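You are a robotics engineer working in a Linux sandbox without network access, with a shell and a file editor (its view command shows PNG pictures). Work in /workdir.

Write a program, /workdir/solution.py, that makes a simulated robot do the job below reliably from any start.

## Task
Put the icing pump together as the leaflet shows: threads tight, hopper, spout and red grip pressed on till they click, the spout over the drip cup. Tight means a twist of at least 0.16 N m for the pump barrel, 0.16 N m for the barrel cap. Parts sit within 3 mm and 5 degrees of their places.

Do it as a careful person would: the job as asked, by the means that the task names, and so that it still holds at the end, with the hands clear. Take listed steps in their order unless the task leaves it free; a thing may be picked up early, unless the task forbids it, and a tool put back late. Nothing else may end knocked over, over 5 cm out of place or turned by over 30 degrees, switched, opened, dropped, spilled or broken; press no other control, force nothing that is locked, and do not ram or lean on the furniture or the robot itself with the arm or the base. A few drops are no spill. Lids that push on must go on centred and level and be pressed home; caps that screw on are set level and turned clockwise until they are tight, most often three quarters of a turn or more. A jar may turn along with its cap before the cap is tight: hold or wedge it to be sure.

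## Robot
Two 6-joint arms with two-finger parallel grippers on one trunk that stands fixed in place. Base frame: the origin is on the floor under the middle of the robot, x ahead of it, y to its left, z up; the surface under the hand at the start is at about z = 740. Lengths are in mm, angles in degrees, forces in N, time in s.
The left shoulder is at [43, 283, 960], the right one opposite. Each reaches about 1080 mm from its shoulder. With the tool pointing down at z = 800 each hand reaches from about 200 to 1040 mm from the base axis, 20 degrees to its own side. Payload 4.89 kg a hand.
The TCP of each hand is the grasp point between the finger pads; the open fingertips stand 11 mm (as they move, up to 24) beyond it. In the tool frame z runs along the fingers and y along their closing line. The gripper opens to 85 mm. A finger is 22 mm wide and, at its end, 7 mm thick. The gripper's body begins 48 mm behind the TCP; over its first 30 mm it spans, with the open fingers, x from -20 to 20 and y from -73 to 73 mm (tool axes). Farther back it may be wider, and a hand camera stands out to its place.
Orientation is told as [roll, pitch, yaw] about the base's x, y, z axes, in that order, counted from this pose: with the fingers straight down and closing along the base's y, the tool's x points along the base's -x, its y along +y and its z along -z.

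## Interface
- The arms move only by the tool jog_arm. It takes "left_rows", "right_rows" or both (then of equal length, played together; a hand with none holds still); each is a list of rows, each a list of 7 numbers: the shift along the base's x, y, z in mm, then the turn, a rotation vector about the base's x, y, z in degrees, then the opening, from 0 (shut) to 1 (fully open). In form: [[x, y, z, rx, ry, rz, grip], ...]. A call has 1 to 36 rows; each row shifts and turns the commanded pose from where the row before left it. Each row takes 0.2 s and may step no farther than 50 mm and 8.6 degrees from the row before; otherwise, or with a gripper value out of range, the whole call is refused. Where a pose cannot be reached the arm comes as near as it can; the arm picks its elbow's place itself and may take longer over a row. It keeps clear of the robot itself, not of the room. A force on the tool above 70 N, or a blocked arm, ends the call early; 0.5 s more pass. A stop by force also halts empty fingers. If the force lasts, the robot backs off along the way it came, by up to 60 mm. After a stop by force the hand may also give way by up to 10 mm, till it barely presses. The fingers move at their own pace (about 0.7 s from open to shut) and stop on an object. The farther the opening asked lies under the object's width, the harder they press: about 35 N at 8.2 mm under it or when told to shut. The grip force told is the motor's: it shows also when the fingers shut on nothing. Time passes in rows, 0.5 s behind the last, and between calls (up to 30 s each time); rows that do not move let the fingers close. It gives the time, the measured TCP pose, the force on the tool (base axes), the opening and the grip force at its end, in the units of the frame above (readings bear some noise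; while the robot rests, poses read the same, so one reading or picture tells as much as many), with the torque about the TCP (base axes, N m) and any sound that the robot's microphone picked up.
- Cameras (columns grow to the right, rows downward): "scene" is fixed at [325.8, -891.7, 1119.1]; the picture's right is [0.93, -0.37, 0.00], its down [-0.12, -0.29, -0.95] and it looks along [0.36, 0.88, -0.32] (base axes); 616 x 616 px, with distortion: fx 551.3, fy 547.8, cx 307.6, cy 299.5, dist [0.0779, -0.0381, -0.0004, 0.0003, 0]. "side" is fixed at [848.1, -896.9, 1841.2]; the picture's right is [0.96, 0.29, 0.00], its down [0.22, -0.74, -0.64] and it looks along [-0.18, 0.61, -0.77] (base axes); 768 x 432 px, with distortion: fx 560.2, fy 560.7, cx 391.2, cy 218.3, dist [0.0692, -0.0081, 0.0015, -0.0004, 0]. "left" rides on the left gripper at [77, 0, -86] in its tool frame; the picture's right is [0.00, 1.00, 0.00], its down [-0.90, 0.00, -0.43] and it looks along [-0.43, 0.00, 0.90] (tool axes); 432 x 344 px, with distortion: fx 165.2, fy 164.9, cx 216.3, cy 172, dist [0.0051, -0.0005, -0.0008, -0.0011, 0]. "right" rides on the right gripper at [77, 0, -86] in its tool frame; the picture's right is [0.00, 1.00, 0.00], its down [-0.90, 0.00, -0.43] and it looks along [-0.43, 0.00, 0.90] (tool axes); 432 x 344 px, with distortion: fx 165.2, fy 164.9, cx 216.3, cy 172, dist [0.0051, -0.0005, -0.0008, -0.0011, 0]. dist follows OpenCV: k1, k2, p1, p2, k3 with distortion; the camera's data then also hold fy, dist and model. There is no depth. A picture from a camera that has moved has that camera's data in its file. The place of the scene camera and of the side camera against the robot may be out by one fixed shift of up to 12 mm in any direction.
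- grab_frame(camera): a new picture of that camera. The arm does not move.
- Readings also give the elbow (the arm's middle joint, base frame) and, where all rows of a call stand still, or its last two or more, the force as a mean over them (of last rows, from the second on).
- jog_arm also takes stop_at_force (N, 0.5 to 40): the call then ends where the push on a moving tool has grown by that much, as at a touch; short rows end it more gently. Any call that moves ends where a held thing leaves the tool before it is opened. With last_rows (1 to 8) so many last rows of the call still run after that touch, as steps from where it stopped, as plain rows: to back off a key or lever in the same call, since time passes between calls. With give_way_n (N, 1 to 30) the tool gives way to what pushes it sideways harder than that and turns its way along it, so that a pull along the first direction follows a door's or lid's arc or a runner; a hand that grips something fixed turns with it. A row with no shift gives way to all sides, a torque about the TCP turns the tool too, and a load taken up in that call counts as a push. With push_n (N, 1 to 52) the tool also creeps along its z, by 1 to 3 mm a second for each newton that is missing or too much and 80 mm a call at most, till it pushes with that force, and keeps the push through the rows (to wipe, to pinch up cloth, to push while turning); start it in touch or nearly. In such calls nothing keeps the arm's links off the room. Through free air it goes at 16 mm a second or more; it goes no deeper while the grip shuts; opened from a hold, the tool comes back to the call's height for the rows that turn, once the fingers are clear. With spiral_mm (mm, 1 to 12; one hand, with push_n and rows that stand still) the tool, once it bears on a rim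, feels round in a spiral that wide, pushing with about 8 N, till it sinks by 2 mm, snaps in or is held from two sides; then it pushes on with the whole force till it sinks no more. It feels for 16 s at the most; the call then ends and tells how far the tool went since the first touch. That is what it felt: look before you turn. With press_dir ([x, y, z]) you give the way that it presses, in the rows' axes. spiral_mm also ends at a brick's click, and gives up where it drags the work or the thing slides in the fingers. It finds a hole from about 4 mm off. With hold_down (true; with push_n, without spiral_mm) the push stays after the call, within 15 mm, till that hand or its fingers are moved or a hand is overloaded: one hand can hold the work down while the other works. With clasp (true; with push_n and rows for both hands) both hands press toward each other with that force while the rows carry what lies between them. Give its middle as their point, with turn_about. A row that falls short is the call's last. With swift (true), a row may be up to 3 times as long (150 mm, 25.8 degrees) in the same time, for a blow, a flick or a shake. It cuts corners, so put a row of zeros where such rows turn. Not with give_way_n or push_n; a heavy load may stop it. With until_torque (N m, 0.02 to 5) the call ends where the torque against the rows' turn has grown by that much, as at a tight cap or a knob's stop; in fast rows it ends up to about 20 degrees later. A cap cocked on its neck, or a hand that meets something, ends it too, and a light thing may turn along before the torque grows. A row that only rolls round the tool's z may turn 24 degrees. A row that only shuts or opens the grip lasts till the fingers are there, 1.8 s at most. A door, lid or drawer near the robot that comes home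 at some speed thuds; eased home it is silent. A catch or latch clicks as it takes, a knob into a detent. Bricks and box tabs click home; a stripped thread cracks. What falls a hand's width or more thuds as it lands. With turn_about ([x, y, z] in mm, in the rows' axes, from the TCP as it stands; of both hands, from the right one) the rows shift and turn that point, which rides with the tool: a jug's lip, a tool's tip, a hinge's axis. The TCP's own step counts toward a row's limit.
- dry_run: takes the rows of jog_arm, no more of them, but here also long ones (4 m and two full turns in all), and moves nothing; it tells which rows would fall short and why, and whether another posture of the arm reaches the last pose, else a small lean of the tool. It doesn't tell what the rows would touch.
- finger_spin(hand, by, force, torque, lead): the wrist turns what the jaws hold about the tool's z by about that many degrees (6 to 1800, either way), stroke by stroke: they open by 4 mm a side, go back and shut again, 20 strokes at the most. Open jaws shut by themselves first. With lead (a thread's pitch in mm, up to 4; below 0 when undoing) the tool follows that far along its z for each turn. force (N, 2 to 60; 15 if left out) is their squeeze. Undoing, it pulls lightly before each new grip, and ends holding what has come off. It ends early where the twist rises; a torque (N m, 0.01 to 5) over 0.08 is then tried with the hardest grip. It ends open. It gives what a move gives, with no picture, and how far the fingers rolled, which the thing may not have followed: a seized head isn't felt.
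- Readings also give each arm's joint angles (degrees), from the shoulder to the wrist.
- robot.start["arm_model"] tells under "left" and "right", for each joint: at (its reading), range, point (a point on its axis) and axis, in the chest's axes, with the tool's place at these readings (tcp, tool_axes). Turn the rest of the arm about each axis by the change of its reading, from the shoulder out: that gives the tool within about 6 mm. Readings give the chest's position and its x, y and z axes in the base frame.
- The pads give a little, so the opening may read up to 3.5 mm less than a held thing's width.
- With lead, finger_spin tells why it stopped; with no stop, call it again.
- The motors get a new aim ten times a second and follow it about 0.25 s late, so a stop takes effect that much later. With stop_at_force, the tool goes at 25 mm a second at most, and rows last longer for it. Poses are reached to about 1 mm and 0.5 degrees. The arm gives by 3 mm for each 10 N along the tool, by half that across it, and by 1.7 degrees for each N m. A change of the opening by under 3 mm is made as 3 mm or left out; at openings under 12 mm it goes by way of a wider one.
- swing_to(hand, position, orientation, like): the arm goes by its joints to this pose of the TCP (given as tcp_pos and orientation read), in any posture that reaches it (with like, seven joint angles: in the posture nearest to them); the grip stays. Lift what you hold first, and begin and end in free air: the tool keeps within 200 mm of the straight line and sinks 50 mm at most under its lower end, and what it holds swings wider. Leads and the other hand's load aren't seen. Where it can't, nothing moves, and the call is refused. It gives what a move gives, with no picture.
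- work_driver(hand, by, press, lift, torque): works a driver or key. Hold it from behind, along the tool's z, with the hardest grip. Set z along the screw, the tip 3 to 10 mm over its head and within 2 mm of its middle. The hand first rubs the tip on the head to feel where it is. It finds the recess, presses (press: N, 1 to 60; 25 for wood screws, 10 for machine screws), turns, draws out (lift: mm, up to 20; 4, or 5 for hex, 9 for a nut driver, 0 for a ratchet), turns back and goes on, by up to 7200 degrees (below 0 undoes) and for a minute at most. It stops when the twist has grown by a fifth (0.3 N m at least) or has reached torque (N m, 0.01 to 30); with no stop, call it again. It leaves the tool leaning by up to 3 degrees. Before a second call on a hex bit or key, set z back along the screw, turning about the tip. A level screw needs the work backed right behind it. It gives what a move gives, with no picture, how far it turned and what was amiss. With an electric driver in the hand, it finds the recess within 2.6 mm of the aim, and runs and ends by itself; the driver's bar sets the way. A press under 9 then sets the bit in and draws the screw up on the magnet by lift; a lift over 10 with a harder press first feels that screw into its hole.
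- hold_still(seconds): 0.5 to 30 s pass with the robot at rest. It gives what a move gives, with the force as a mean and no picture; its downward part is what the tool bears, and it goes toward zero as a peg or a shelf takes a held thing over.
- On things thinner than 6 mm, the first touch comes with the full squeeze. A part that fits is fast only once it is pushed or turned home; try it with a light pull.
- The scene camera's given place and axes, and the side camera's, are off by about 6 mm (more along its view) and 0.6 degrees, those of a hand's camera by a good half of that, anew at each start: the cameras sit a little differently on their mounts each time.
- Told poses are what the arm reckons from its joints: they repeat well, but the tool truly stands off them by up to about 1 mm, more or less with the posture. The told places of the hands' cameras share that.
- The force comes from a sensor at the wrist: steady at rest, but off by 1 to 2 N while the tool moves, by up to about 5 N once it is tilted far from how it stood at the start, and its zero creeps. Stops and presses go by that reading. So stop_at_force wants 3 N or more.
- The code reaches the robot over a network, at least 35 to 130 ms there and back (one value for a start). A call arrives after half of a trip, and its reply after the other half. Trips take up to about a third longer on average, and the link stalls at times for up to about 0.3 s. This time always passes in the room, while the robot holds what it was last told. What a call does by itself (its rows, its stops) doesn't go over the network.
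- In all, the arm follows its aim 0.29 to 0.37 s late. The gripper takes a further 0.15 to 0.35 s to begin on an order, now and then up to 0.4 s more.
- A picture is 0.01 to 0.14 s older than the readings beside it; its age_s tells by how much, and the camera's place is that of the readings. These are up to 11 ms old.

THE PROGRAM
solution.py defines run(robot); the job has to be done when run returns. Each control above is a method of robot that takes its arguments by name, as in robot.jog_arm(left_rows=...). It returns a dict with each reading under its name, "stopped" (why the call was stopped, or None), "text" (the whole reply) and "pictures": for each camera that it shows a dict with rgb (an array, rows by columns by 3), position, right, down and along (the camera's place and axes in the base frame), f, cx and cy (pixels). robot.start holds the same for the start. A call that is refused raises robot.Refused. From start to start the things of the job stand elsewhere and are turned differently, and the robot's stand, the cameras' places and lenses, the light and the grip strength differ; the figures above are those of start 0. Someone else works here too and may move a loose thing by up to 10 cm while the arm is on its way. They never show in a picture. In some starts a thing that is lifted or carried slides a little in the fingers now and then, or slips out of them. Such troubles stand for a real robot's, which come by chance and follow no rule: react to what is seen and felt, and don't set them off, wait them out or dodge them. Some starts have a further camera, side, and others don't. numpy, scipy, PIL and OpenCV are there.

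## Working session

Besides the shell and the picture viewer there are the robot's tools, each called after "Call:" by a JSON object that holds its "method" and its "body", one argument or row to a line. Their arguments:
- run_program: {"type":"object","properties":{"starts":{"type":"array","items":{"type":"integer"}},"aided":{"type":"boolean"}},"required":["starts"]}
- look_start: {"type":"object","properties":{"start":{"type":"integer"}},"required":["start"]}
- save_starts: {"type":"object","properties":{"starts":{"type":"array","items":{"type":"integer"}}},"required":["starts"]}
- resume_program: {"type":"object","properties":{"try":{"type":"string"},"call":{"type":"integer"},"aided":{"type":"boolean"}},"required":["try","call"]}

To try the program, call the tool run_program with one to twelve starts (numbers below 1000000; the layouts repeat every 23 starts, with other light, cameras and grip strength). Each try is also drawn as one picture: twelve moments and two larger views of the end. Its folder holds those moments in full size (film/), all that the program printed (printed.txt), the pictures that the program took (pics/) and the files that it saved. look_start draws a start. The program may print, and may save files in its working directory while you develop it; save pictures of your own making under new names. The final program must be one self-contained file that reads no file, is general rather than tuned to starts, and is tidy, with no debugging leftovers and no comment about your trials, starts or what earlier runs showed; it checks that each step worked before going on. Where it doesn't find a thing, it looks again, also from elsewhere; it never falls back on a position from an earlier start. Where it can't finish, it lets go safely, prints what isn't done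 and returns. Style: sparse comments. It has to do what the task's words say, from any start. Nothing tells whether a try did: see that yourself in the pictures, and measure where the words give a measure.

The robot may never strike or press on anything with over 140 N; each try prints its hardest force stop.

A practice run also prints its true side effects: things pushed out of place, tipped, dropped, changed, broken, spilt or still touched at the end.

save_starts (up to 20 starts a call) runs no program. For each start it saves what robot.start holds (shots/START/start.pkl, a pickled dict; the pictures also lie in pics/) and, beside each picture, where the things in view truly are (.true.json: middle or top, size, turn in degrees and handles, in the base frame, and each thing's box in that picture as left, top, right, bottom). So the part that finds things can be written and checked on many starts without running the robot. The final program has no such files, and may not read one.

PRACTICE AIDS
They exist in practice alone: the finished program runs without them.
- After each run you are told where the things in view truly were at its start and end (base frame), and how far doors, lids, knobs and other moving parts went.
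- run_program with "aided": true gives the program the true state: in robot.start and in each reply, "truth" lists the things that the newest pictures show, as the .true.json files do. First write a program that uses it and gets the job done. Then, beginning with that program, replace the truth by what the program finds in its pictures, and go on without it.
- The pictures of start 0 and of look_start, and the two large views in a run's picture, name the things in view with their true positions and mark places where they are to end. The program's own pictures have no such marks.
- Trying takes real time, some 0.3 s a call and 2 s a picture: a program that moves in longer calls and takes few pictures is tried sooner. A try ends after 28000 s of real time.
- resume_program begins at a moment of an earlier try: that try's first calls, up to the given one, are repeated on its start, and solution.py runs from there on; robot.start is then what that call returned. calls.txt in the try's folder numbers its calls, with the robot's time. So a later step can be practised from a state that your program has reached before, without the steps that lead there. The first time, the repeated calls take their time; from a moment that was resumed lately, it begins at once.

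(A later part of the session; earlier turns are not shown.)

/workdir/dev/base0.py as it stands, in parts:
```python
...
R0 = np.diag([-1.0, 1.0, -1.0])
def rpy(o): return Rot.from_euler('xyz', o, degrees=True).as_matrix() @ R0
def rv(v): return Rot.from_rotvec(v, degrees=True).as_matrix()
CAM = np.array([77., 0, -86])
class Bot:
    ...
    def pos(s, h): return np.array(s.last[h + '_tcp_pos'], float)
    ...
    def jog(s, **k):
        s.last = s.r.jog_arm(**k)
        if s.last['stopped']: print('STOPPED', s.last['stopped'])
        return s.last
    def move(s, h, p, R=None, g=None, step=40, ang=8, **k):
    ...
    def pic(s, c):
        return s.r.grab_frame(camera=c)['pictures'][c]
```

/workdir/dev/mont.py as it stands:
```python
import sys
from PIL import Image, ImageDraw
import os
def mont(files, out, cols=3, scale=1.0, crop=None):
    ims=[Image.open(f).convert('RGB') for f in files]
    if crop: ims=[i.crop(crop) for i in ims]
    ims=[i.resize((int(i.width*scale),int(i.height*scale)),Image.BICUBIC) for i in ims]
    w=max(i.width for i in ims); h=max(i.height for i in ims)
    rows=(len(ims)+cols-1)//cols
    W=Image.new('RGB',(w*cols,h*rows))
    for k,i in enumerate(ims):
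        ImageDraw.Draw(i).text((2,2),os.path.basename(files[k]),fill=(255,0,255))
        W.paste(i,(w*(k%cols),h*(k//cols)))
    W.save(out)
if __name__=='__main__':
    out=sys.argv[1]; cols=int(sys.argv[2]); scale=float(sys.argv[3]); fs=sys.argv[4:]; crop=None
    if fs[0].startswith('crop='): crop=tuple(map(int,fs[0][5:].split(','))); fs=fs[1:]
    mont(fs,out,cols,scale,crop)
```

View /workdir/tmp/a.png

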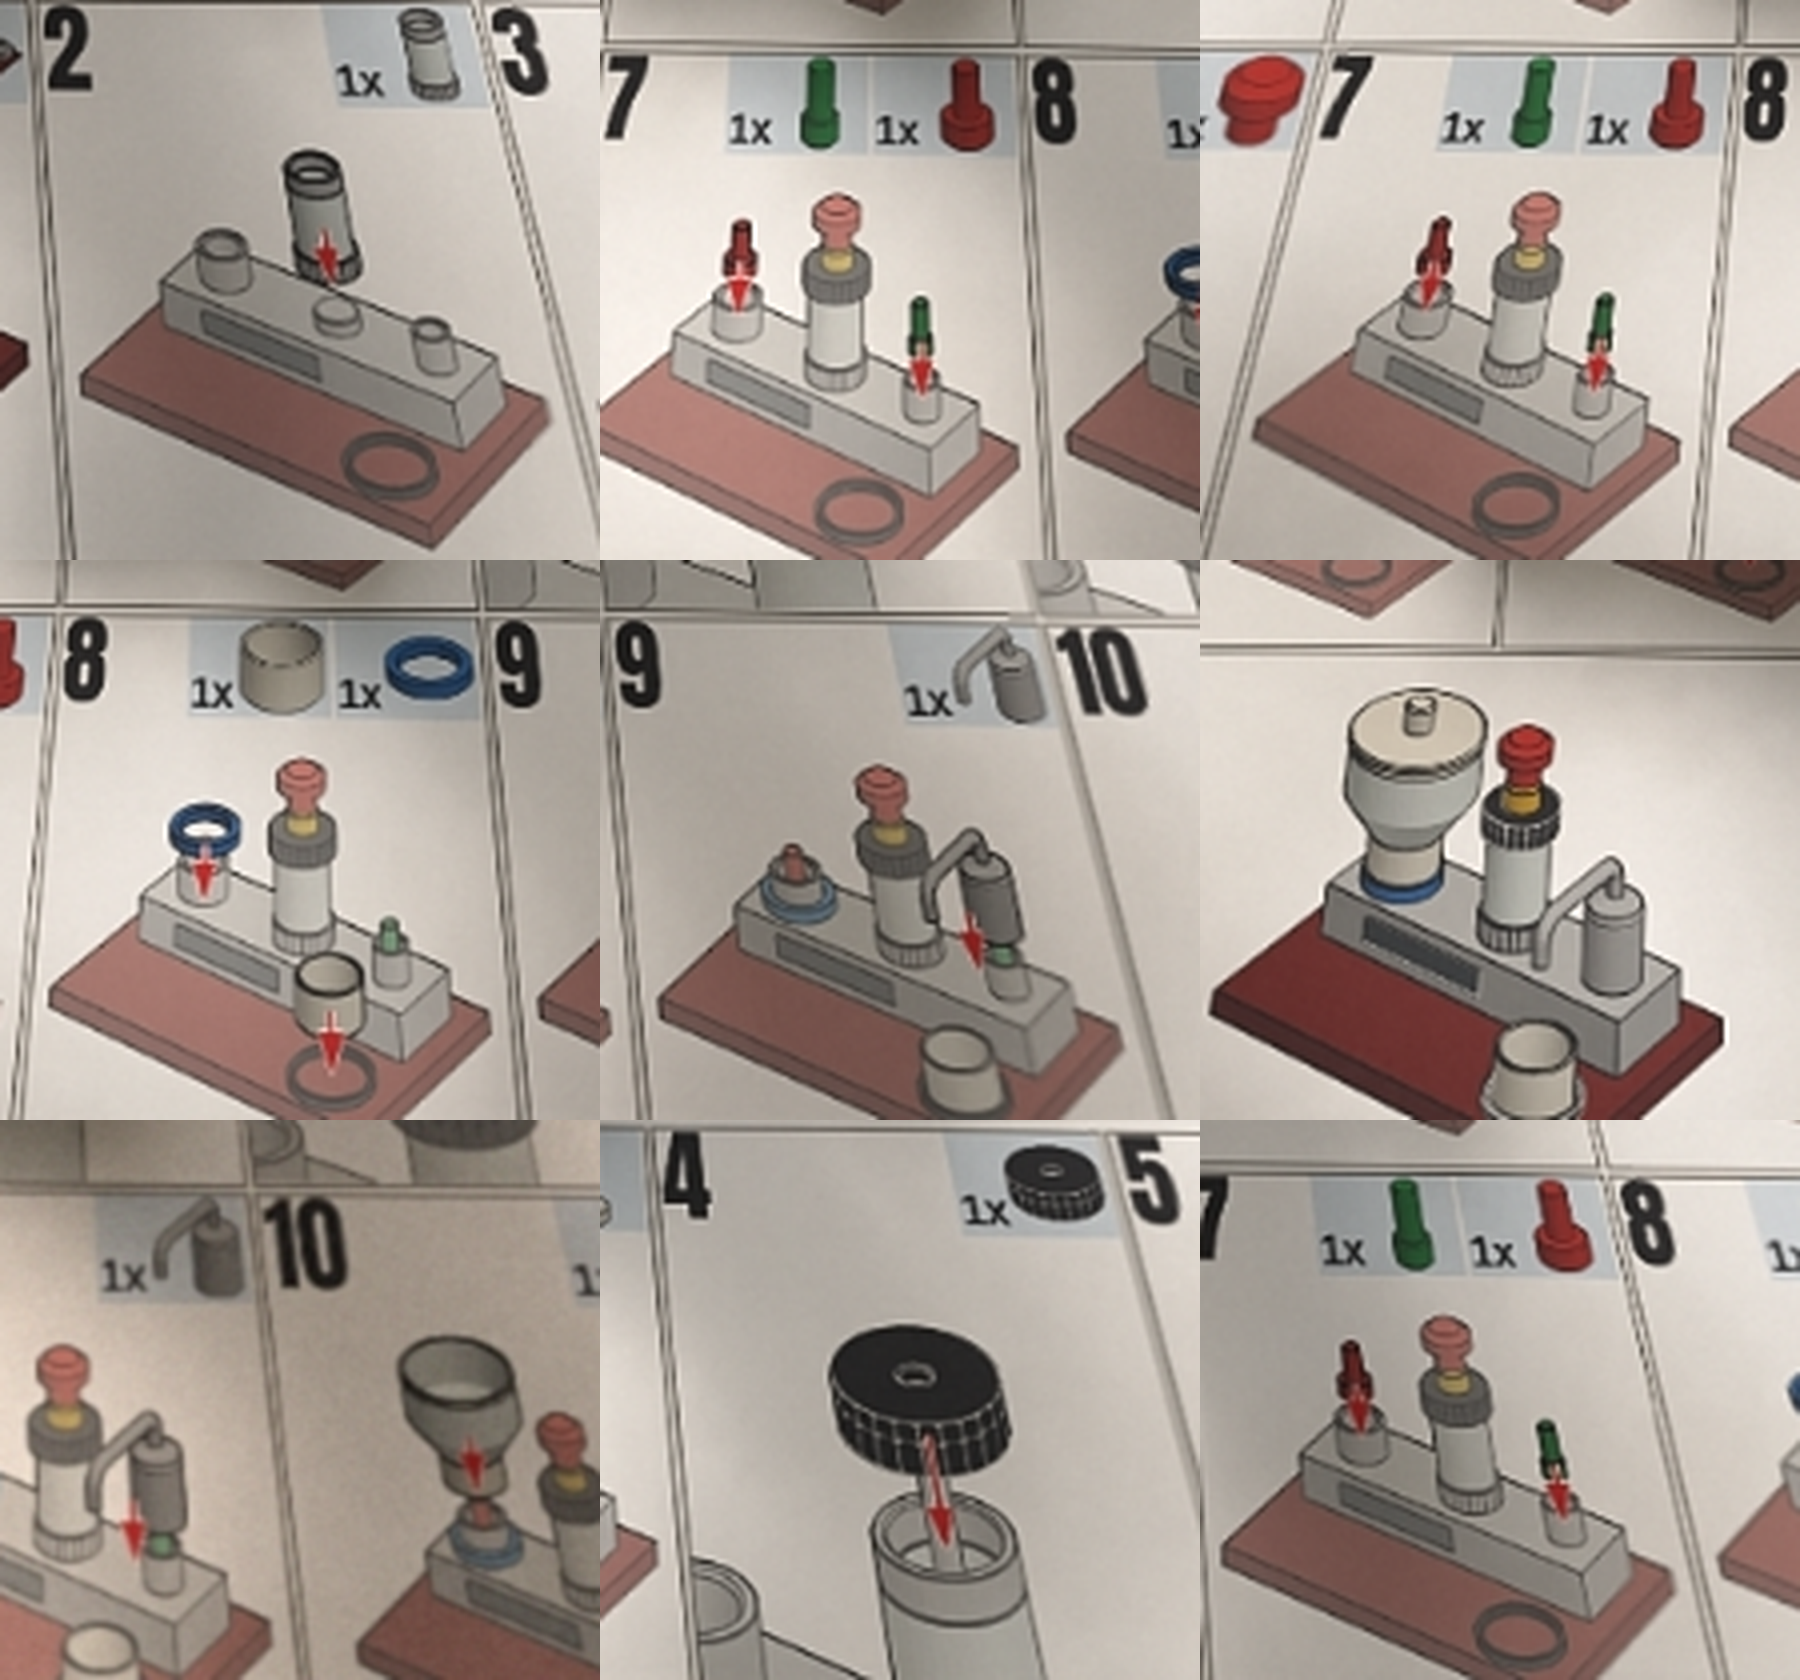

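```bash
cd /workdir
cat dev/base0.py > solution.py; cat >> solution.py <<'EOF'
def run(robot):
    b = Bot(robot)
    T = {t['name']: t for t in robot.start['truth']} if isinstance(robot.start['truth'], list) else robot.start['truth']
    print(T)
    h = 'right'
    for rows in ([[20,0,0,0,0,0,1]], [[0,0,0,0,0,0,1]], [[0,0,0,0,0,0,1]]*3, [[40,0,0,0,0,0,1]]*3, [[0,0,0,0,0,0,1]], [[0,0,0,0,0,0,1]]*3,[[-40,0,0,0,0,0,1]]*3+[[0,0,0,0,0,0,1]], [[0,0,0,0,0,0,1]], [[0,0,0,0,0,0,1]]*3, [[0.3,0,0,0,0,0,1]],[[0.3,0,0,0,0,0,1]],[[0.3,0,0,0,0,0,1]], [[0,0,0,0,0,0,1]]*3):
        r = b.jog(right_rows=rows); print(len(rows), rows[0][:3], r['time_s'], r['right_tcp_pos'], r['right_orientation'], r['right_force'])
    print(r['text'])
    def look(h, tgt, yaw, pitch, dist, off=20):
        R = rv([0,0,yaw]) @ rpy([0,-pitch,0])
        d = R @ rv([0,off,0]) @ np.array([-0.43,0,0.9])
        p = np.array(tgt) - d*dist - R@CAM
        if p[2] < 835: p[2] = 835
        b.move(h, b.pos(h)+[0,0,max(0,900-b.pos(h)[2])])
        b.move(h, [p[0],p[1],max(900,p[2])], R); b.move(h, p, R); b.move(h,p,R)
        b.pic(h)
    B = np.array(T['pump base']['centre'])
    for yaw in (0, 60, 120):
        look('right', B, yaw, 0, 170)
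    look('right', B, 0, 25, 150)
    for n in ('pump barrel','spout','barrel cap','plunger grip','stroke collar'):
        look('right', T[n]['centre'], 0, 25, 100)
    b.move('right', [550,-400,1000], R0)
    for n in ('inlet valve','outlet valve','gasket ring','hopper lid','drip cup'):
        look('left', T[n]['centre'], 0, 25, 100)
    look('left', T['hopper']['centre'], 0, 25, 160)
    b.move('left', [550,400,1000], R0)
EOF
```

```text
(no output)
```

Call:
{"method": "run_program", "body": {
  "starts": [22],
  "aided": true
}}

```text
start 22: the program ran to its end; ended at 94 s after 90 calls; force stops 0; side effects: none; picture: runs/005_start22/film.png
truly, at the start (base frame, mm): pump base middle [553.0, 25.0, 777.0], turned -155.0 degrees; inlet valve middle [860.0, 308.0, 750.0], turned 141.0 degrees; outlet valve middle [700.0, 306.0, 769.0], turned 170.0 degrees; gasket ring middle [630.0, 299.0, 754.0], turned 176.0 degrees; hopper lid middle [491.0, 385.0, 760.0], turned -3.0 degrees; drip cup middle [708.0, 251.0, 765.0], turned 170.0 degrees; piston middle [600.0, -276.0, 800.0], turned 57.0 degrees; stroke collar middle [514.0, -320.0, 747.0], turned 30.0 degrees; hopper middle [739.0, 431.0, 794.0], turned 111.0 degrees; pump barrel middle [827.0, -234.0, 767.0], turned -58.0 degrees; barrel cap middle [668.0, -438.0, 748.0], turned 71.0 degrees; plunger grip middle [577.0, -396.0, 765.0], turned -19.0 degrees; spout middle [813.0, -345.0, 789.0], turned 46.0 degrees; barrel board middle [675.0, -280.0, 756.0], turned -90.0 degrees; hopper board middle [669.0, 327.0, 751.0], turned -87.0 degrees
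truly, at the end (base frame, mm): pump base middle [553.0, 25.0, 777.0], turned -155.0 degrees; inlet valve middle [860.0, 308.0, 750.0], turned 141.0 degrees; outlet valve middle [700.0, 306.0, 769.0], turned 170.0 degrees; gasket ring middle [630.0, 299.0, 754.0], turned 176.0 degrees; hopper lid middle [491.0, 385.0, 760.0], turned -3.0 degrees; drip cup middle [708.0, 251.0, 765.0], turned 170.0 degrees; piston middle [600.0, -276.0, 800.0], turned 57.0 degrees; stroke collar middle [514.0, -320.0, 747.0], turned 30.0 degrees; hopper middle [739.0, 431.0, 794.0], turned 111.0 degrees; pump barrel middle [827.0, -234.0, 767.0], turned -58.0 degrees; barrel cap middle [668.0, -438.0, 748.0], turned 71.0 degrees; plunger grip middle [577.0, -396.0, 765.0], turned -19.0 degrees; spout middle [813.0, -345.0, 789.0], turned 46.0 degrees; hopper board middle [669.0, 327.0, 751.0], turned -87.0 degrees; barrel board middle [675.0, -280.0, 756.0], turned -90.0 degrees
50.0, 16.0], 'yaw': 71.0, 'tilt': 0, 'foot_top_z': [740.0, 756.0]}, 'plunger grip': {'name': 'plunger grip', 'centre': [577.0, -396.0, 765.0], 'size': [36.0, 36.0, 30.0], 'yaw': -19.0, 'tilt': 0, 'foot_top_z': [750.0, 780.0]}, 'spout': {'name': 'spout', 'centre': [813.0, -345.0, 789.0], 'size': [36.0, 101.0, 79.0], 'yaw': 46.0, 'tilt': 0, 'foot_top_z': [750.0, 829.0]}, 'barrel board': {'name': 'barrel board', 'centre': [675.0, -280.0, 756.0], 'size': [260.0, 280.0, 32.0], 'yaw': -90.0, 'tilt': 0, 'foot_top_z': [740.0, 772.0]}, 'hopper board': {'name': 'hopper board', 'centre': [669.0, 327.0, 751.0], 'size': [260.0, 280.0, 22.0], 'yaw': -87.0, 'tilt': 0, 'foot_top_z': [740.0, 762.0]}}
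1 [20, 0, 0] 1.5 [645.0, -360.9, 1034.5] [-0.2, -0.1, 0.1] [0.4, -0.6, -0.6]
1 [0, 0, 0] 2.4 [644.9, -360.9, 1034.5] [-0.2, -0.1, 0.1] [0.4, -0.5, -0.8]
3 [0, 0, 0] 3.7 [644.9, -360.9, 1034.5] [-0.2, -0.1, 0.1] [0.3, -0.5, -0.7]
3 [40, 0, 0] 5.0 [766.1, -360.9, 1034.8] [-0.2, 0.1, 0.1] [-0.3, -0.4, -0.1]
1 [0, 0, 0] 6.0 [765.7, -361.0, 1034.4] [-0.2, -0.1, 0.1] [0.8, -0.7, 0.1]
3 [0, 0, 0] 7.3 [765.7, -361.0, 1034.4] [-0.2, -0.1, 0.1] [0.6, -0.4, 0.3]
4 [-40, 0, 0] 8.8 [645.8, -360.8, 1034.3] [-0.2, -0.1, 0.1] [0.7, -1.1, -0.3]
1 [0, 0, 0] 9.7 [645.9, -360.9, 1034.1] [-0.2, -0.1, 0.1] [0.8, -0.9, -0.6]
3 [0, 0, 0] 11.0 [645.9, -360.9, 1034.1] [-0.2, -0.1, 0.1] [0.9, -0.6, -0.4]
1 [0.3, 0, 0] 11.9 [645.9, -360.9, 1034.1] [-0.2, -0.1, 0.1] [1.2, -0.6, -0.4]
1 [0.3, 0, 0] 12.9 [645.9, -360.9, 1034.1] [-0.2, -0.1, 0.1] [0.8, -0.7, -0.5]
1 [0.3, 0, 0] 13.8 [645.9, -360.9, 1034.1] [-0.2, -0.1, 0.1] [0.7, -0.8, -0.4]
3 [0, 0, 0] 15.1 [645.9, -360.9, 1034.1] [-0.2, -0.1, 0.1] [0.7, -0.8, -0.5]
time_s: 15.1
left_tcp_pos: [536.3, 163.2, 1082.7]
left_orientation: [0.0, 0.0, 0.0]
left_force: [0.0, -0.1, -0.4]
left_mean force: [0.05, -0.2, -0.29]
left_ft_torque: [0.01, -0.01, -0.01]
left_width: 85.3
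left_grip_force: 0.0
left_joint angles: [14.0, 5.0, 0.0, 93.6, 98.6, 90.0, 14.0]
left_elbow: [94.0, 403.9, 1382.8]
right_tcp_pos: [645.9, -360.9, 1034.1]
right_orientation: [-0.2, -0.1, 0.1]
right_force: [0.7, -0.8, -0.5]
right_mean force: [0.83, -0.66, -0.46]
right_ft_torque: [0.11, 0.11, 0.01]
right_width: 85.3
right_grip_force: 0.0
right_joint angles: [-7.3, 12.7, 0.0, 91.8, 104.7, 90.2, -7.4]
right_elbow: [154.1, -425.2, 1375.0]
right joints allow a turn about the tool's z of: [180.0, -160.0]
chest position: [-0.0, 0.1, 959.9]
chest axes: [[1.0, 0.0, 0.0], [0.0, 1.0, 0.0], [0.0, 0.0, 1.0]]
```

```bash
cd /workdir; P=runs/005_start22/pics; ls $P/*.png | tail -n +5 | xargs python3 dev/mont.py tmp/a.png 4 1.1 crop=0,0,432,260
```

```text
(no output)
```

View /workdir/tmp/a.png

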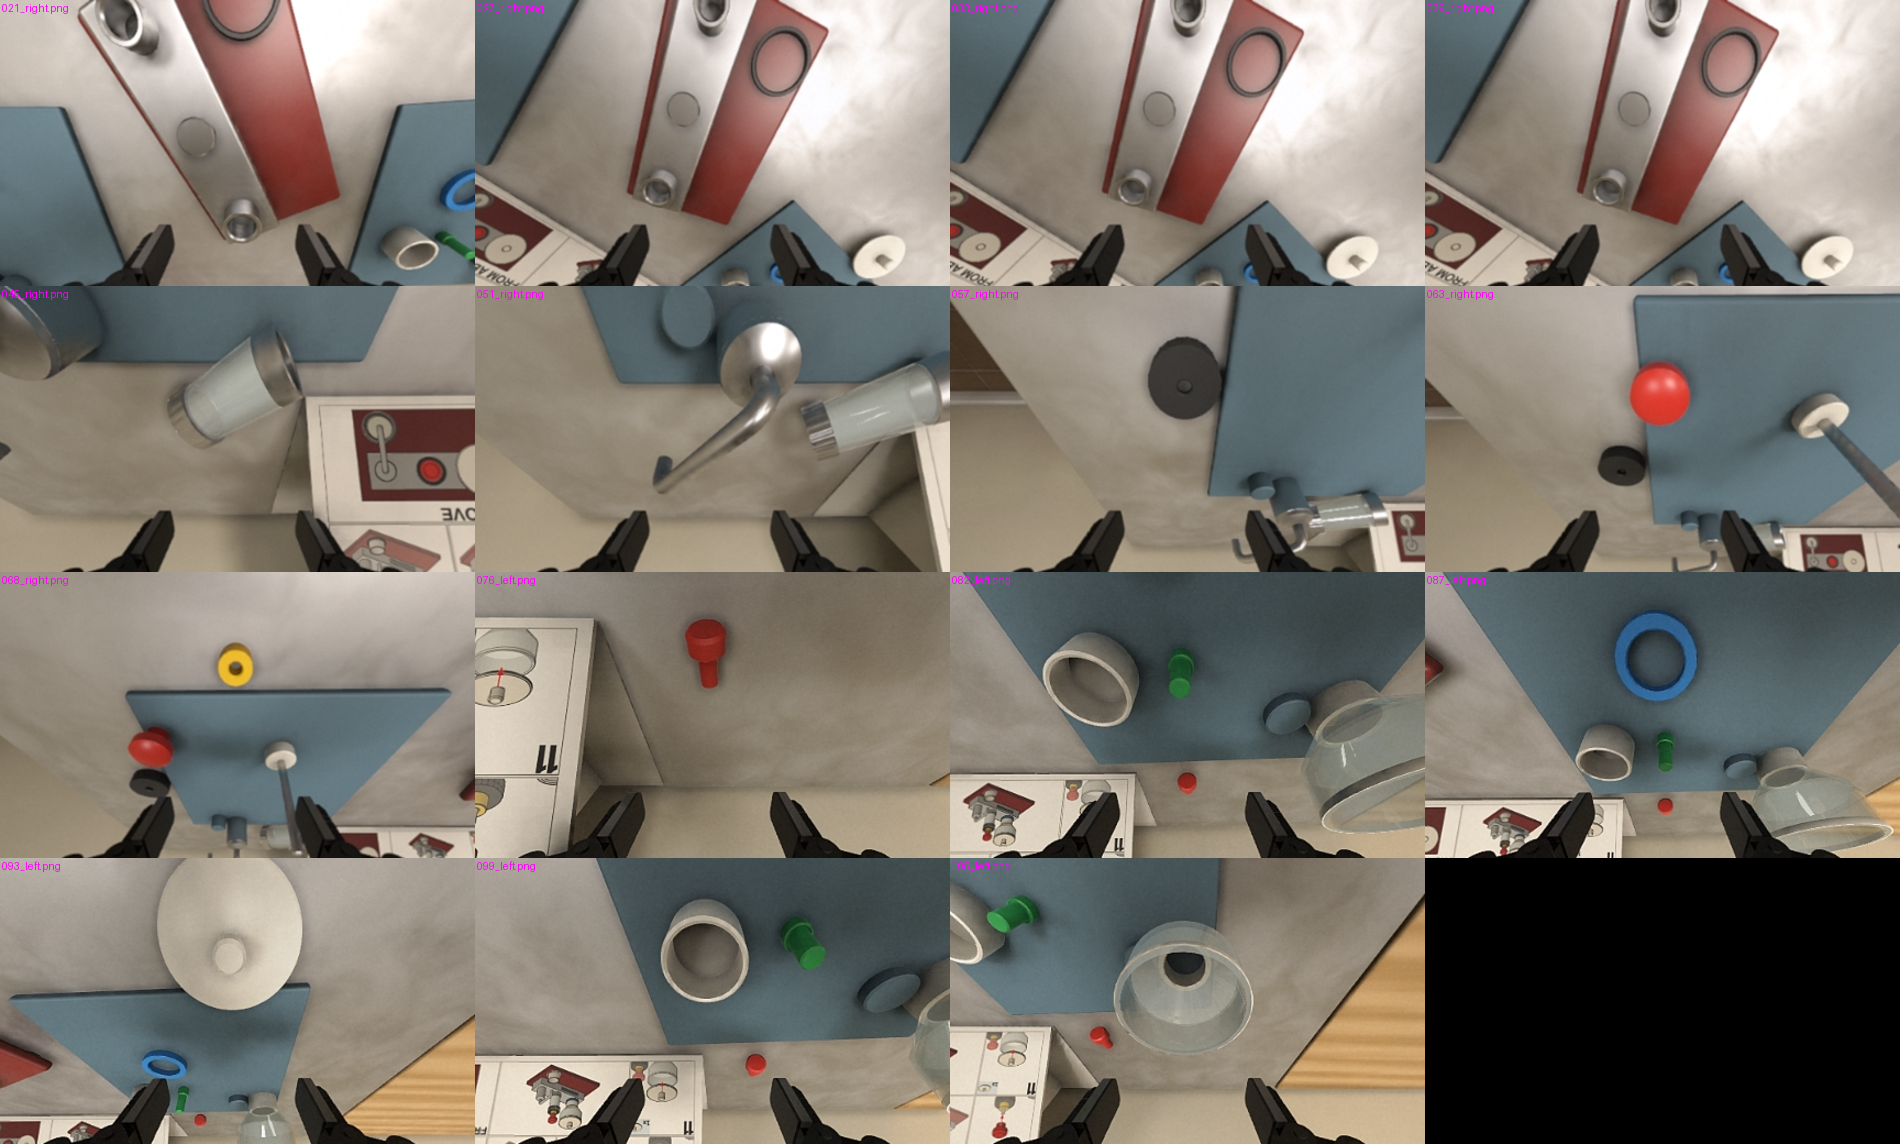

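```bash
cd /workdir; cat dev/base0.py > solution.py; cat >> solution.py <<'EOF'
def run(robot):
    b = Bot(robot)
    h = 'right'
    c = np.array(robot.start['right_tcp_pos']); w=np.zeros(3)
    print(c)
    def go(d, r=(0,0,0), n=1, z=1):
        nonlocal c, w
        rr = b.jog(right_rows=[[*[x/n for x in d],*[x/n for x in r],1]]*n+[[0,0,0,0,0,0,1]]*z)
        c = c + d; w = w + r
        print(d, r, 'cum', c.round(1), w.round(1), 'err', (np.array(rr['right_tcp_pos'])-c).round(1), rr['right_orientation'], rr['time_s'])
    go([0,0,-150],n=4)
    for k in range(8): go([0.3,0,0])
    for k in range(6): go([-0.6,0,0])
    for k in range(4): go([1,0,0])
    for k in range(4): go([0,1,0])
    for k in range(4): go([0,-0.5,0])
    for k in range(3): go([0,0,-0.5])
    for k in range(3): go([0,0,1])
    for k in range(3): go([5,0,0]); go([-5,0,0])
    for k in range(3): go([0,0,10]); go([0,0,-10])
    for k in range(3): go([100,50,0],n=3); go([-100,-50,0],n=3)
    for k in range(3): go([0,0,0],(0.3,0,0))
    for k in range(3): go([0,0,0],(0,0,0.3))
    for k in range(2): go([0,0,0],(0,0,60),n=8); go([0,0,0],(0,0,-60),n=8)
    try:
        print(robot.dry_run(right_rows=[[600,0,0,0,0,0,1]]))
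        print(robot.dry_run(right_rows=[[0,600,100,0,0,0,1]])['text'])
        print(robot.dry_run(right_rows=[[0,0,0,0,0,200,1]])['text'])
    except Exception as e: print(e)
    print([m for m in dir(robot) if not m.startswith('_')])
EOF
```

```text
(no output)
```

Call:
{"method": "run_program", "body": {
  "starts": [22]
}}

```text
start 22: the program ran to its end; ended at 77 s after 64 calls; force stops 0; side effects: none; picture: runs/006_start22/film.png
truly, at the start (base frame, mm): pump base middle [553.0, 25.0, 777.0], turned -155.0 degrees; inlet valve middle [860.0, 308.0, 750.0], turned 141.0 degrees; outlet valve middle [700.0, 306.0, 769.0], turned 170.0 degrees; gasket ring middle [630.0, 299.0, 754.0], turned 176.0 degrees; hopper lid middle [491.0, 385.0, 760.0], turned -3.0 degrees; drip cup middle [708.0, 251.0, 765.0], turned 170.0 degrees; piston middle [600.0, -276.0, 800.0], turned 57.0 degrees; stroke collar middle [514.0, -320.0, 747.0], turned 30.0 degrees; hopper middle [739.0, 431.0, 794.0], turned 111.0 degrees; pump barrel middle [827.0, -234.0, 767.0], turned -58.0 degrees; barrel cap middle [668.0, -438.0, 748.0], turned 71.0 degrees; plunger grip middle [577.0, -396.0, 765.0], turned -19.0 degrees; spout middle [813.0, -345.0, 789.0], turned 46.0 degrees; barrel board middle [675.0, -280.0, 756.0], turned -90.0 degrees; hopper board middle [669.0, 327.0, 751.0], turned -87.0 degrees
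truly, at the end (base frame, mm): pump base middle [553.0, 25.0, 777.0], turned -155.0 degrees; inlet valve middle [860.0, 308.0, 750.0], turned 141.0 degrees; outlet valve middle [700.0, 306.0, 769.0], turned 170.0 degrees; gasket ring middle [630.0, 299.0, 754.0], turned 176.0 degrees; hopper lid middle [491.0, 385.0, 760.0], turned -3.0 degrees; drip cup middle [708.0, 251.0, 765.0], turned 170.0 degrees; piston middle [600.0, -276.0, 800.0], turned 57.0 degrees; stroke collar middle [514.0, -320.0, 747.0], turned 30.0 degrees; hopper middle [739.0, 431.0, 794.0], turned 111.0 degrees; pump barrel middle [827.0, -234.0, 767.0], turned -58.0 degrees; barrel cap middle [668.0, -438.0, 748.0], turned 71.0 degrees; plunger grip middle [577.0, -396.0, 765.0], turned -19.0 degrees; spout middle [813.0, -345.0, 789.0], turned 46.0 degrees; barrel board middle [675.0, -280.0, 756.0], turned -90.0 degrees; hopper board middle [669.0, 327.0, 751.0], turned -87.0 degrees
3] [0. 0. 0.] err [-0.3  0.  -0.6] [-0.2, -0.1, 0.1] 50.9
[100, 50, 0] (0, 0, 0) cum [ 728.6 -308.8  886.3] [0. 0. 0.] err [-0.3  0.6 -0.2] [-0.2, 0.0, 0.1] 52.5
[-100, -50, 0] (0, 0, 0) cum [ 628.6 -358.8  886.3] [0. 0. 0.] err [-0.6 -0.3  0. ] [-0.2, -0.1, 0.0] 54.0
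[100, 50, 0] (0, 0, 0) cum [ 728.6 -308.8  886.3] [0. 0. 0.] err [0.  0.3 0. ] [-0.2, 0.0, 0.1] 55.5
[-100, -50, 0] (0, 0, 0) cum [ 628.6 -358.8  886.3] [0. 0. 0.] err [-0.1 -0.1 -0.1] [-0.2, -0.1, 0.1] 57.0
[100, 50, 0] (0, 0, 0) cum [ 728.6 -308.8  886.3] [0. 0. 0.] err [ 0.   0.1 -0.6] [-0.2, 0.0, 0.1] 58.5
[-100, -50, 0] (0, 0, 0) cum [ 628.6 -358.8  886.3] [0. 0. 0.] err [-0.2 -0.2 -0.2] [-0.2, -0.2, 0.1] 60.0
[0, 0, 0] (0.3, 0, 0) cum [ 628.6 -358.8  886.3] [0.3 0.  0. ] err [-0.2 -0.2 -0.1] [-0.2, -0.1, 0.1] 61.2
[0, 0, 0] (0.3, 0, 0) cum [ 628.6 -358.8  886.3] [0.6 0.  0. ] err [-0.2 -0.3 -0.1] [0.5, -0.2, 0.1] 62.3
[0, 0, 0] (0.3, 0, 0) cum [ 628.6 -358.8  886.3] [0.9 0.  0. ] err [-0.2 -0.3 -0.1] [0.5, -0.2, 0.1] 63.4
[0, 0, 0] (0, 0, 0.3) cum [ 628.6 -358.8  886.3] [0.9 0.  0.3] err [-0.2 -0.3 -0.1] [0.5, -0.2, 0.1] 64.5
[0, 0, 0] (0, 0, 0.3) cum [ 628.6 -358.8  886.3] [0.9 0.  0.6] err [-0.2 -0.3 -0.1] [0.5, -0.2, 0.6] 65.6
[0, 0, 0] (0, 0, 0.3) cum [ 628.6 -358.8  886.3] [0.9 0.  0.9] err [-0.2 -0.3 -0.1] [0.5, -0.2, 1.1] 66.7
[0, 0, 0] (0, 0, 60) cum [ 628.6 -358.8  886.3] [ 0.9  0.  60.9] err [ 0.  -0.3 -0.1] [0.6, -0.2, 61.0] 69.2
[0, 0, 0] (0, 0, -60) cum [ 628.6 -358.8  886.3] [0.9 0.  0.9] err [-0.3 -0.4 -0.1] [0.6, -0.2, 0.8] 71.7
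[0, 0, 0] (0, 0, 60) cum [ 628.6 -358.8  886.3] [ 0.9  0.  60.9] err [-0.2 -0.4 -0.1] [0.7, -0.2, 61.1] 74.3
[0, 0, 0] (0, 0, -60) cum [ 628.6 -358.8  886.3] [0.9 0.  0.9] err [-0.2 -0.2 -0.2] [0.6, -0.2, 0.9] 76.8
{'stopped': None, 'text': 'right hand would fall short: row 1 (row 1: joint 3 at its end (1 is at the shoulder); short by 260.0 mm and 0.0 degrees; no clear posture reaches the last pose from here)', 'right hand would fall short': 'row 1 (row 1: joint 3 at its end (1 is at the shoulder); short by 260.0 mm and 0.0 degrees; no clear posture reaches the last pose from here)', 'pictures': {}}
right hand would fall short: row 1 (row 1: the arm would meet the other arm; short by 121.0 mm and 0.0 degrees; no clear posture reaches the last pose from here)
right hand would fall short: row 1 (row 1: joint 6 at its end (1 is at the shoulder); short by 1.0 mm and 33.0 degrees; another posture of the arm reaches the last pose)
['Refused', 'start']
```

```bash
cd /workdir; cat runs/006*/printed.txt | cut -c1-1200 | head -42
```

```text
[ 625.8 -360.8 1034.8]
[0, 0, -150] (0, 0, 0) cum [ 625.8 -360.8  884.8] [0. 0. 0.] err [-0.6 -0.8  0.1] [-0.2, -0.1, 0.1] 1.7
[0.3, 0, 0] (0, 0, 0) cum [ 626.1 -360.8  884.8] [0. 0. 0.] err [-0.1 -0.2  0.1] [-0.2, -0.1, 0.1] 2.8
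[0.3, 0, 0] (0, 0, 0) cum [ 626.4 -360.8  884.8] [0. 0. 0.] err [-0.4 -0.2  0.1] [-0.2, -0.1, 0.1] 3.9
[0.3, 0, 0] (0, 0, 0) cum [ 626.7 -360.8  884.8] [0. 0. 0.] err [-0.7 -0.2  0.1] [-0.2, -0.1, 0.1] 5.0
[0.3, 0, 0] (0, 0, 0) cum [ 627.  -360.8  884.8] [0. 0. 0.] err [-1.  -0.2  0.1] [-0.2, -0.1, 0.1] 6.2
[0.3, 0, 0] (0, 0, 0) cum [ 627.3 -360.8  884.8] [0. 0. 0.] err [ 0.1 -0.3  0.1] [-0.2, -0.1, 0.1] 7.3
[0.3, 0, 0] (0, 0, 0) cum [ 627.6 -360.8  884.8] [0. 0. 0.] err [-0.2 -0.3  0.1] [-0.2, -0.1, 0.1] 8.4
[0.3, 0, 0] (0, 0, 0) cum [ 627.9 -360.8  884.8] [0. 0. 0.] err [-0.5 -0.3  0.1] [-0.2, -0.1, 0.1] 9.5
[0.3, 0, 0] (0, 0, 0) cum [ 628.2 -360.8  884.8] [0. 0. 0.] err [-0.8 -0.4  0.1] [-0.2, -0.1, 0.1] 10.7
[-0.6, 0, 0] (0, 0, 0) cum [ 627.6 -360.8  884.8] [0. 0. 0.] err [-0.2 -0.4  0.1] [-0.2, -0.1, 0.1] 11.8
[-0.6, 0, 0] (0, 0, 0) cum [ 627.  -360.8  884.8] [0. 0. 0.] err [ 0.4 -0.3  0.1] [-0.2, -0.1, 0.1] 12.9
[-0.6, 0, 0] (0, 0, 0) cum [ 626.4 -360.8  884.8] [0. 0. 0.] err [-0.3 -0.3  0.3] [-0.2, -0.1, 0.1] 14.0
[-0.6, 0, 0] (0, 0, 0) cum [ 625.8 -360.8  884.8] [0. 0. 0.] err [ 0.3 -0.3  0.2] [-0.2, -0.1, 0.1] 15.1
[-0.6, 0, 0] (0, 0, 0) cum [ 625.2 -360.8  884.8] [0. 0. 0.] err [-0.4 -0.1  0.1] [-0.2, -0.1, 0.1] 16.2
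[-0.6, 0, 0] (0, 0, 0) cum [ 624.6 -360.8  884.8] [0. 0. 0.] err [ 0.1 -0.1  0. ] [-0.2, -0.1, 0.1] 17.3
[1, 0, 0] (0, 0, 0) cum [ 625.6 -360.8  884.8] [0. 0. 0.] err [-0.8 -0.1  0.1] [-0.2, -0.1, 0.1] 18.4
[1, 0, 0] (0, 0, 0) cum [ 626.6 -360.8  884.8] [0. 0. 0.] err [-0.8 -0.3  0.2] [-0.2, -0.1, 0.1] 19.6
[1, 0, 0] (0, 0, 0) cum [ 627.6 -360.8  884.8] [0. 0. 0.] err [-0.3 -0.3  0.1] [-0.2, -0.1, 0.1] 20.6
[1, 0, 0] (0, 0, 0) cum [ 628.6 -360.8  884.8] [0. 0. 0.] err [-0.5  0.4  0.2] [-0.2, -0.1, 0.1] 21.8
[0, 1, 0] (0, 0, 0) cum [ 628.6 -359.8  884.8] [0. 0. 0.] err [-0.5 -0.7  0.3] [-0.2, -0.1, 0.1] 22.9
[0, 1, 0] (0, 0, 0) cum [ 628.6 -358.8  884.8] [0. 0. 0.] err [-0.2 -0.3  0. ] [-0.2, -0.1, 0.1] 24.0
[0, 1, 0] (0, 0, 0) cum [ 628.6 -357.8  884.8] [0. 0. 0.] err [-0.3  0.2  0. ] [-0.2, -0.1, 0.1] 25.1
[0, 1, 0] (0, 0, 0) cum [ 628.6 -356.8  884.8] [0. 0. 0.] err [-0.7 -0.1  0.2] [-0.2, -0.1, 0.1] 26.2
[0, -0.5, 0] (0, 0, 0) cum [ 628.6 -357.3  884.8] [0. 0. 0.] err [ 0.1 -0.4  0.2] [-0.2, -0.1, 0.1] 27.4
[0, -0.5, 0] (0, 0, 0) cum [ 628.6 -357.8  884.8] [0. 0. 0.] err [0.1 0.1 0.2] [-0.2, -0.1, 0.1] 28.5
[0, -0.5, 0] (0, 0, 0) cum [ 628.6 -358.3  884.8] [0. 0. 0.] err [0.1 0.6 0.2] [-0.2, -0.1, 0.1] 29.6
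[0, -0.5, 0] (0, 0, 0) cum [ 628.6 -358.8  884.8] [0. 0. 0.] err [-0.4 -0.2  0.2] [-0.2, -0.1, 0.1] 30.8
[0, 0, -0.5] (0, 0, 0) cum [ 628.6 -358.8  884.3] [0. 0. 0.] err [-0.2 -0.3 -0.3] [-0.2, -0.1, 0.1] 31.9
[0, 0, -0.5] (0, 0, 0) cum [ 628.6 -358.8  883.8] [0. 0. 0.] err [-0.1 -0.4  0.3] [-0.2, -0.1, 0.1] 33.0
[0, 0, -0.5] (0, 0, 0) cum [ 628.6 -358.8  883.3] [0. 0. 0.] err [-0.2 -0.3 -0.5] [-0.2, -0.1, 0.1] 34.1
[0, 0, 1] (0, 0, 0) cum [ 628.6 -358.8  884.3] [0. 0. 0.] err [-0.3 -0.3 -0.2] [-0.2, -0.1, 0.1] 35.2
[0, 0, 1] (0, 0, 0) cum [ 628.6 -358.8  885.3] [0. 0. 0.] err [-0.1 -0.3 -0.2] [-0.2, -0.1, 0.1] 36.3
[0, 0, 1] (0, 0, 0) cum [ 628.6 -358.8  886.3] [0. 0. 0.] err [-0.3 -0.3 -0.4] [-0.2, -0.1, 0.1] 37.5
[5, 0, 0] (0, 0, 0) cum [ 633.6 -358.8  886.3] [0. 0. 0.] err [-0.4 -0.1 -0.3] [-0.2, -0.1, 0.1] 38.6
[-5, 0, 0] (0, 0, 0) cum [ 628.6 -358.8  886.3] [0. 0. 0.] err [-0.5 -0.2 -0.4] [-0.2, -0.1, 0.1] 39.8
[5, 0, 0] (0, 0, 0) cum [ 633.6 -358.8  886.3] [0. 0. 0.] err [-0.1  0.2 -0.6] [-0.2, -0.1, 0.1] 40.9
[-5, 0, 0] (0, 0, 0) cum [ 628.6 -358.8  886.3] [0. 0. 0.] err [-0.5  0.  -0.4] [-0.2, -0.1, 0.1] 42.0
[5, 0, 0] (0, 0, 0) cum [ 633.6 -358.8  886.3] [0. 0. 0.] err [ 0.   0.  -0.4] [-0.2, -0.1, 0.1] 43.1
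[-5, 0, 0] (0, 0, 0) cum [ 628.6 -358.8  886.3] [0. 0. 0.] err [-0.3  0.  -0.4] [-0.2, -0.1, 0.1] 44.3
[0, 0, 10] (0, 0, 0) cum [ 628.6 -358.8  896.3] [0. 0. 0.] err [-0.2 -0.1  0.3] [-0.2, -0.1, 0.1] 45.4
[0, 0, -10] (0, 0, 0) cum [ 628.6 -358.8  886.3] [0. 0. 0.] err [-0.6  0.  -0.1] [-0.2, -0.1, 0.1] 46.5
```

Call:
{"method": "save_starts", "body": {
  "starts": [23,46,69,24,47,1001,2002,3003]
}}

```text
shots/23: start.pkl, pics/000_scene.true.json, pics/000_right.true.json, pics/000_left.true.json, pics/000_side.true.json
shots/46: start.pkl, pics/000_scene.true.json, pics/000_right.true.json, pics/000_left.true.json, pics/000_side.true.json
shots/69: start.pkl, pics/000_scene.true.json, pics/000_right.true.json, pics/000_left.true.json, pics/000_side.true.json
shots/24: start.pkl, pics/000_scene.true.json, pics/000_right.true.json, pics/000_left.true.json, pics/000_side.true.json
shots/47: start.pkl, pics/000_scene.true.json, pics/000_right.true.json, pics/000_left.true.json, pics/000_side.true.json
shots/1001: start.pkl, pics/000_scene.true.json, pics/000_right.true.json, pics/000_left.true.json, pics/000_side.true.json
shots/2002: start.pkl, pics/000_scene.true.json, pics/000_right.true.json, pics/000_left.true.json, pics/000_side.true.json
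shots/3003: start.pkl, pics/000_scene.true.json, pics/000_right.true.json, pics/000_left.true.json, pics/000_side.true.json
```

```bash
cd /workdir; python3 -c "
import json,glob,pickle
for s in (0,23,46,69,1,24,47,1001,12,2002,3003,13):
    d={}
    for f in glob.glob(f'shots/{s}/pics/*.true.json'):
        for t in json.load(open(f))['things']: d[t['name']]=t
    st=pickle.load(open(f'shots/{s}/start.pkl','rb'))
    print(s,s%23,[ (d[n]['centre'],d[n]['yaw']) for n in ('pump base','spout')], st['left_tcp_pos'], st['chest position'], {c:(p['rgb'].shape[:2],p['f']) for c,p in st['pictures'].items()})
import numpy as np
for s in range(23):
    st=pickle.load(open(f'shots/{s}/start.pkl','rb'))
    print(s, st['left_tcp_pos'],st['right_tcp_pos'], st['pictures']['scene']['position'], st['pictures']['left']['f'], st['pictures']['left']['rgb'].shape)
"
```

```text
0 0 [([648.0, 61.0, 777.0], 172.0), ([850.0, -316.0, 758.0], 11.0)] [578.9, 222.4, 1062.9] [0.1, 0.0, 959.9] {'scene': ((616, 616), 551.3), 'right': ((344, 432), 165.2), 'left': ((344, 432), 165.2), 'side': ((432, 768), 560.2)}
23 0 [([648.0, 61.0, 777.0], 172.0), ([850.0, -316.0, 758.0], 11.0)] [568.1, 226.9, 1073.7] [0.1, 0.2, 960.1] {'scene': ((616, 616), 779.0), 'right': ((344, 432), 165.2), 'left': ((344, 432), 165.2), 'side': ((432, 768), 575.8)}
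46 0 [([648.0, 61.0, 777.0], 172.0), ([849.0, -317.0, 758.0], 11.0)] [669.4, 280.7, 1016.5] [-0.1, -0.1, 959.9] {'scene': ((616, 616), 537.7), 'right': ((344, 432), 165.2), 'left': ((344, 432), 165.2), 'side': ((432, 768), 557.7)}
69 0 [([648.0, 61.0, 777.0], 172.0), ([850.0, -316.0, 758.0], 11.0)] [672.5, 274.7, 1014.4] [-0.0, -0.2, 960.0] {'scene': ((616, 616), 787.8), 'right': ((344, 432), 165.2), 'left': ((344, 432), 165.2), 'side': ((432, 768), 575.8)}
1 1 [([694.0, -16.0, 777.0], -92.0), ([889.0, -426.0, 757.0], 147.0)] [553.6, 84.3, 1044.4] [-0.2, -0.1, 960.0] {'scene': ((616, 616), 582.5), 'right': ((344, 432), 165.2), 'left': ((344, 432), 165.2), 'side': ((432, 768), 387.4)}
24 1 [([694.0, -16.0, 777.0], -92.0), ([889.0, -426.0, 757.0], 147.0)] [538.8, 153.4, 1087.2] [-0.0, -0.1, 960.1] {'scene': ((616, 616), 766.7), 'right': ((344, 432), 165.2), 'left': ((344, 432), 165.2), 'side': ((432, 768), 383.2)}
47 1 [([694.0, -16.0, 777.0], -92.0), ([889.0, -426.0, 757.0], 147.0)] [546.4, 127.0, 1097.5] [-0.1, 0.0, 960.0] {'scene': ((616, 616), 522.0), 'right': ((344, 432), 165.2), 'left': ((344, 432), 165.2), 'side': ((432, 768), 499.5)}
1001 12 [([704.0, -13.0, 777.0], 69.0), ([734.0, -471.0, 760.0], -119.0)] [556.8, 64.3, 1061.7] [0.0, 0.1, 959.9] {'scene': ((616, 616), 573.7), 'right': ((344, 432), 165.2), 'left': ((344, 432), 165.2), 'side': ((432, 768), 384.1)}
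12 12 [([704.0, -13.0, 777.0], 69.0), ([734.0, -471.0, 760.0], -119.0)] [558.0, 54.1, 1022.2] [-0.0, 0.1, 960.0] {'scene': ((616, 616), 524.5), 'right': ((344, 432), 165.2), 'left': ((344, 432), 165.2), 'side': ((432, 768), 511.4)}
2002 1 [([694.0, -16.0, 777.0], -92.0), ([889.0, -426.0, 757.0], 147.0)] [636.0, 74.6, 998.3] [-0.2, 0.1, 959.8] {'scene': ((616, 616), 511.8), 'right': ((344, 432), 165.2), 'left': ((344, 432), 165.2), 'side': ((432, 768), 388.2)}
3003 13 [([533.0, -22.0, 777.0], -83.0), ([687.0, -487.0, 758.0], -33.0)] [652.1, 168.1, 1012.5] [0.0, 0.1, 959.9] {'scene': ((616, 616), 643.4), 'right': ((344, 432), 165.2), 'left': ((344, 432), 165.2), 'side': ((432, 768), 575.8)}
13 13 [([533.0, -22.0, 777.0], -83.0), ([687.0, -487.0, 758.0], -33.0)] [634.1, 64.6, 998.9] [0.2, -0.1, 960.1] {'scene': ((616, 616), 597.6), 'right': ((344, 432), 165.2), 'left': ((344, 432), 165.2), 'side': ((432, 768), 575.8)}
0 [578.9, 222.4, 1062.9] [599.8, -375.2, 1033.7] [ 325.8 -891.7 1119.1] 165.2 (344, 432, 3)
1 [553.6, 84.3, 1044.4] [592.2, -394.2, 1052.4] [ 136.2  723.9 1250. ] 165.2 (344, 432, 3)
2 [612.7, 287.3, 1053.2] [599.0, -269.6, 1083.4] [ 482.1  946.4 1230.6] 165.2 (344, 432, 3)
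3 [629.2, 276.2, 1016.4] [595.6, -304.8, 1061.6] [  14.  -628.  1152.4] 165.2 (344, 432, 3)
4 [590.2, 260.2, 1102.0] [506.0, -240.5, 1096.0] [ 196.1 -782.2 1204.6] 165.2 (344, 432, 3)
5 [539.6, 150.9, 1021.1] [679.2, -371.4, 1022.0] [ 239.3 -813.1 1255.5] 165.2 (344, 432, 3)
6 [517.4, 216.2, 1065.7] [593.9, -360.6, 1073.1] [ 294.  -788.3 1211.4] 165.2 (344, 432, 3)
7 [581.5, 162.1, 1013.6] [634.0, -474.0, 1063.5] [ -32.8  702.2 1158.8] 165.2 (344, 432, 3)
8 [547.4, 120.7, 1079.0] [628.7, -473.3, 1004.9] [  -94.5 -1126.2  1459.7] 165.2 (344, 432, 3)
9 [516.1, 218.4, 1047.3] [587.5, -296.7, 1092.0] [  39.8 -641.9 1172.8] 165.2 (344, 432, 3)
10 [644.4, 139.8, 1024.0] [494.9, -263.3, 1084.1] [  208.2 -1163.3  1229.6] 165.2 (344, 432, 3)
11 [552.6, 94.5, 1068.7] [628.4, -464.0, 1044.6] [  78.3 -740.5 1264.1] 165.2 (344, 432, 3)
12 [558.0, 54.1, 1022.2] [649.9, -408.3, 1098.1] [ 100.8 -787.9 1230.5] 165.2 (344, 432, 3)
13 [634.1, 64.6, 998.9] [552.8, -387.0, 1100.9] [ 356.8 -961.4 1174. ] 165.2 (344, 432, 3)
14 [629.2, 159.8, 1001.9] [620.9, -334.0, 1098.8] [ 154.6 -723.2 1148.6] 165.2 (344, 432, 3)
15 [547.4, 120.4, 1097.4] [596.4, -362.3, 1087.5] [ 348.7 -921.1 1063.8] 165.2 (344, 432, 3)
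16 [549.6, 110.0, 1007.4] [532.5, -351.2, 1077.9] [ 217.7 -867.  1202.5] 165.2 (344, 432, 3)
17 [630.6, 191.8, 1033.6] [628.6, -262.5, 1016.0] [ 267.5  860.5 1210.7] 165.2 (344, 432, 3)
18 [530.5, 181.0, 1079.0] [512.0, -227.7, 1023.0] [  54.8  703.8 1266.1] 165.2 (344, 432, 3)
19 [545.4, 129.6, 1055.1] [630.7, -379.3, 1037.9] [ 105.1 -712.2 1227.7] 165.2 (344, 432, 3)
20 [557.8, 57.4, 1031.5] [588.5, -476.6, 1087.6] [ 105.7 -755.3 1304.6] 165.2 (344, 432, 3)
21 [549.6, 110.9, 1060.5] [493.5, -426.3, 1008.5] [-159.9  756.6 1402. ] 165.2 (344, 432, 3)
22 [536.3, 163.2, 1082.6] [625.8, -360.8, 1034.8] [  68.9  767.3 1167. ] 165.2 (344, 432, 3)
```

Call:
{"method": "save_starts", "body": {
  "starts": [40,63,86,109,45,68,91,114]
}}

```text
shots/40: start.pkl, pics/000_scene.true.json, pics/000_right.true.json, pics/000_left.true.json, pics/000_side.true.json
shots/63: start.pkl, pics/000_scene.true.json, pics/000_right.true.json, pics/000_left.true.json, pics/000_side.true.json
shots/86: start.pkl, pics/000_scene.true.json, pics/000_right.true.json, pics/000_left.true.json, pics/000_side.true.json
shots/109: start.pkl, pics/000_scene.true.json, pics/000_right.true.json, pics/000_left.true.json, pics/000_side.true.json
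shots/45: start.pkl, pics/000_scene.true.json, pics/000_right.true.json, pics/000_left.true.json, pics/000_side.true.json
shots/68: start.pkl, pics/000_scene.true.json, pics/000_right.true.json, pics/000_left.true.json, pics/000_side.true.json
shots/91: start.pkl, pics/000_scene.true.json, pics/000_right.true.json, pics/000_left.true.json, pics/000_side.true.json
shots/114: start.pkl, pics/000_scene.true.json, pics/000_right.true.json, pics/000_left.true.json, pics/000_side.true.json
```

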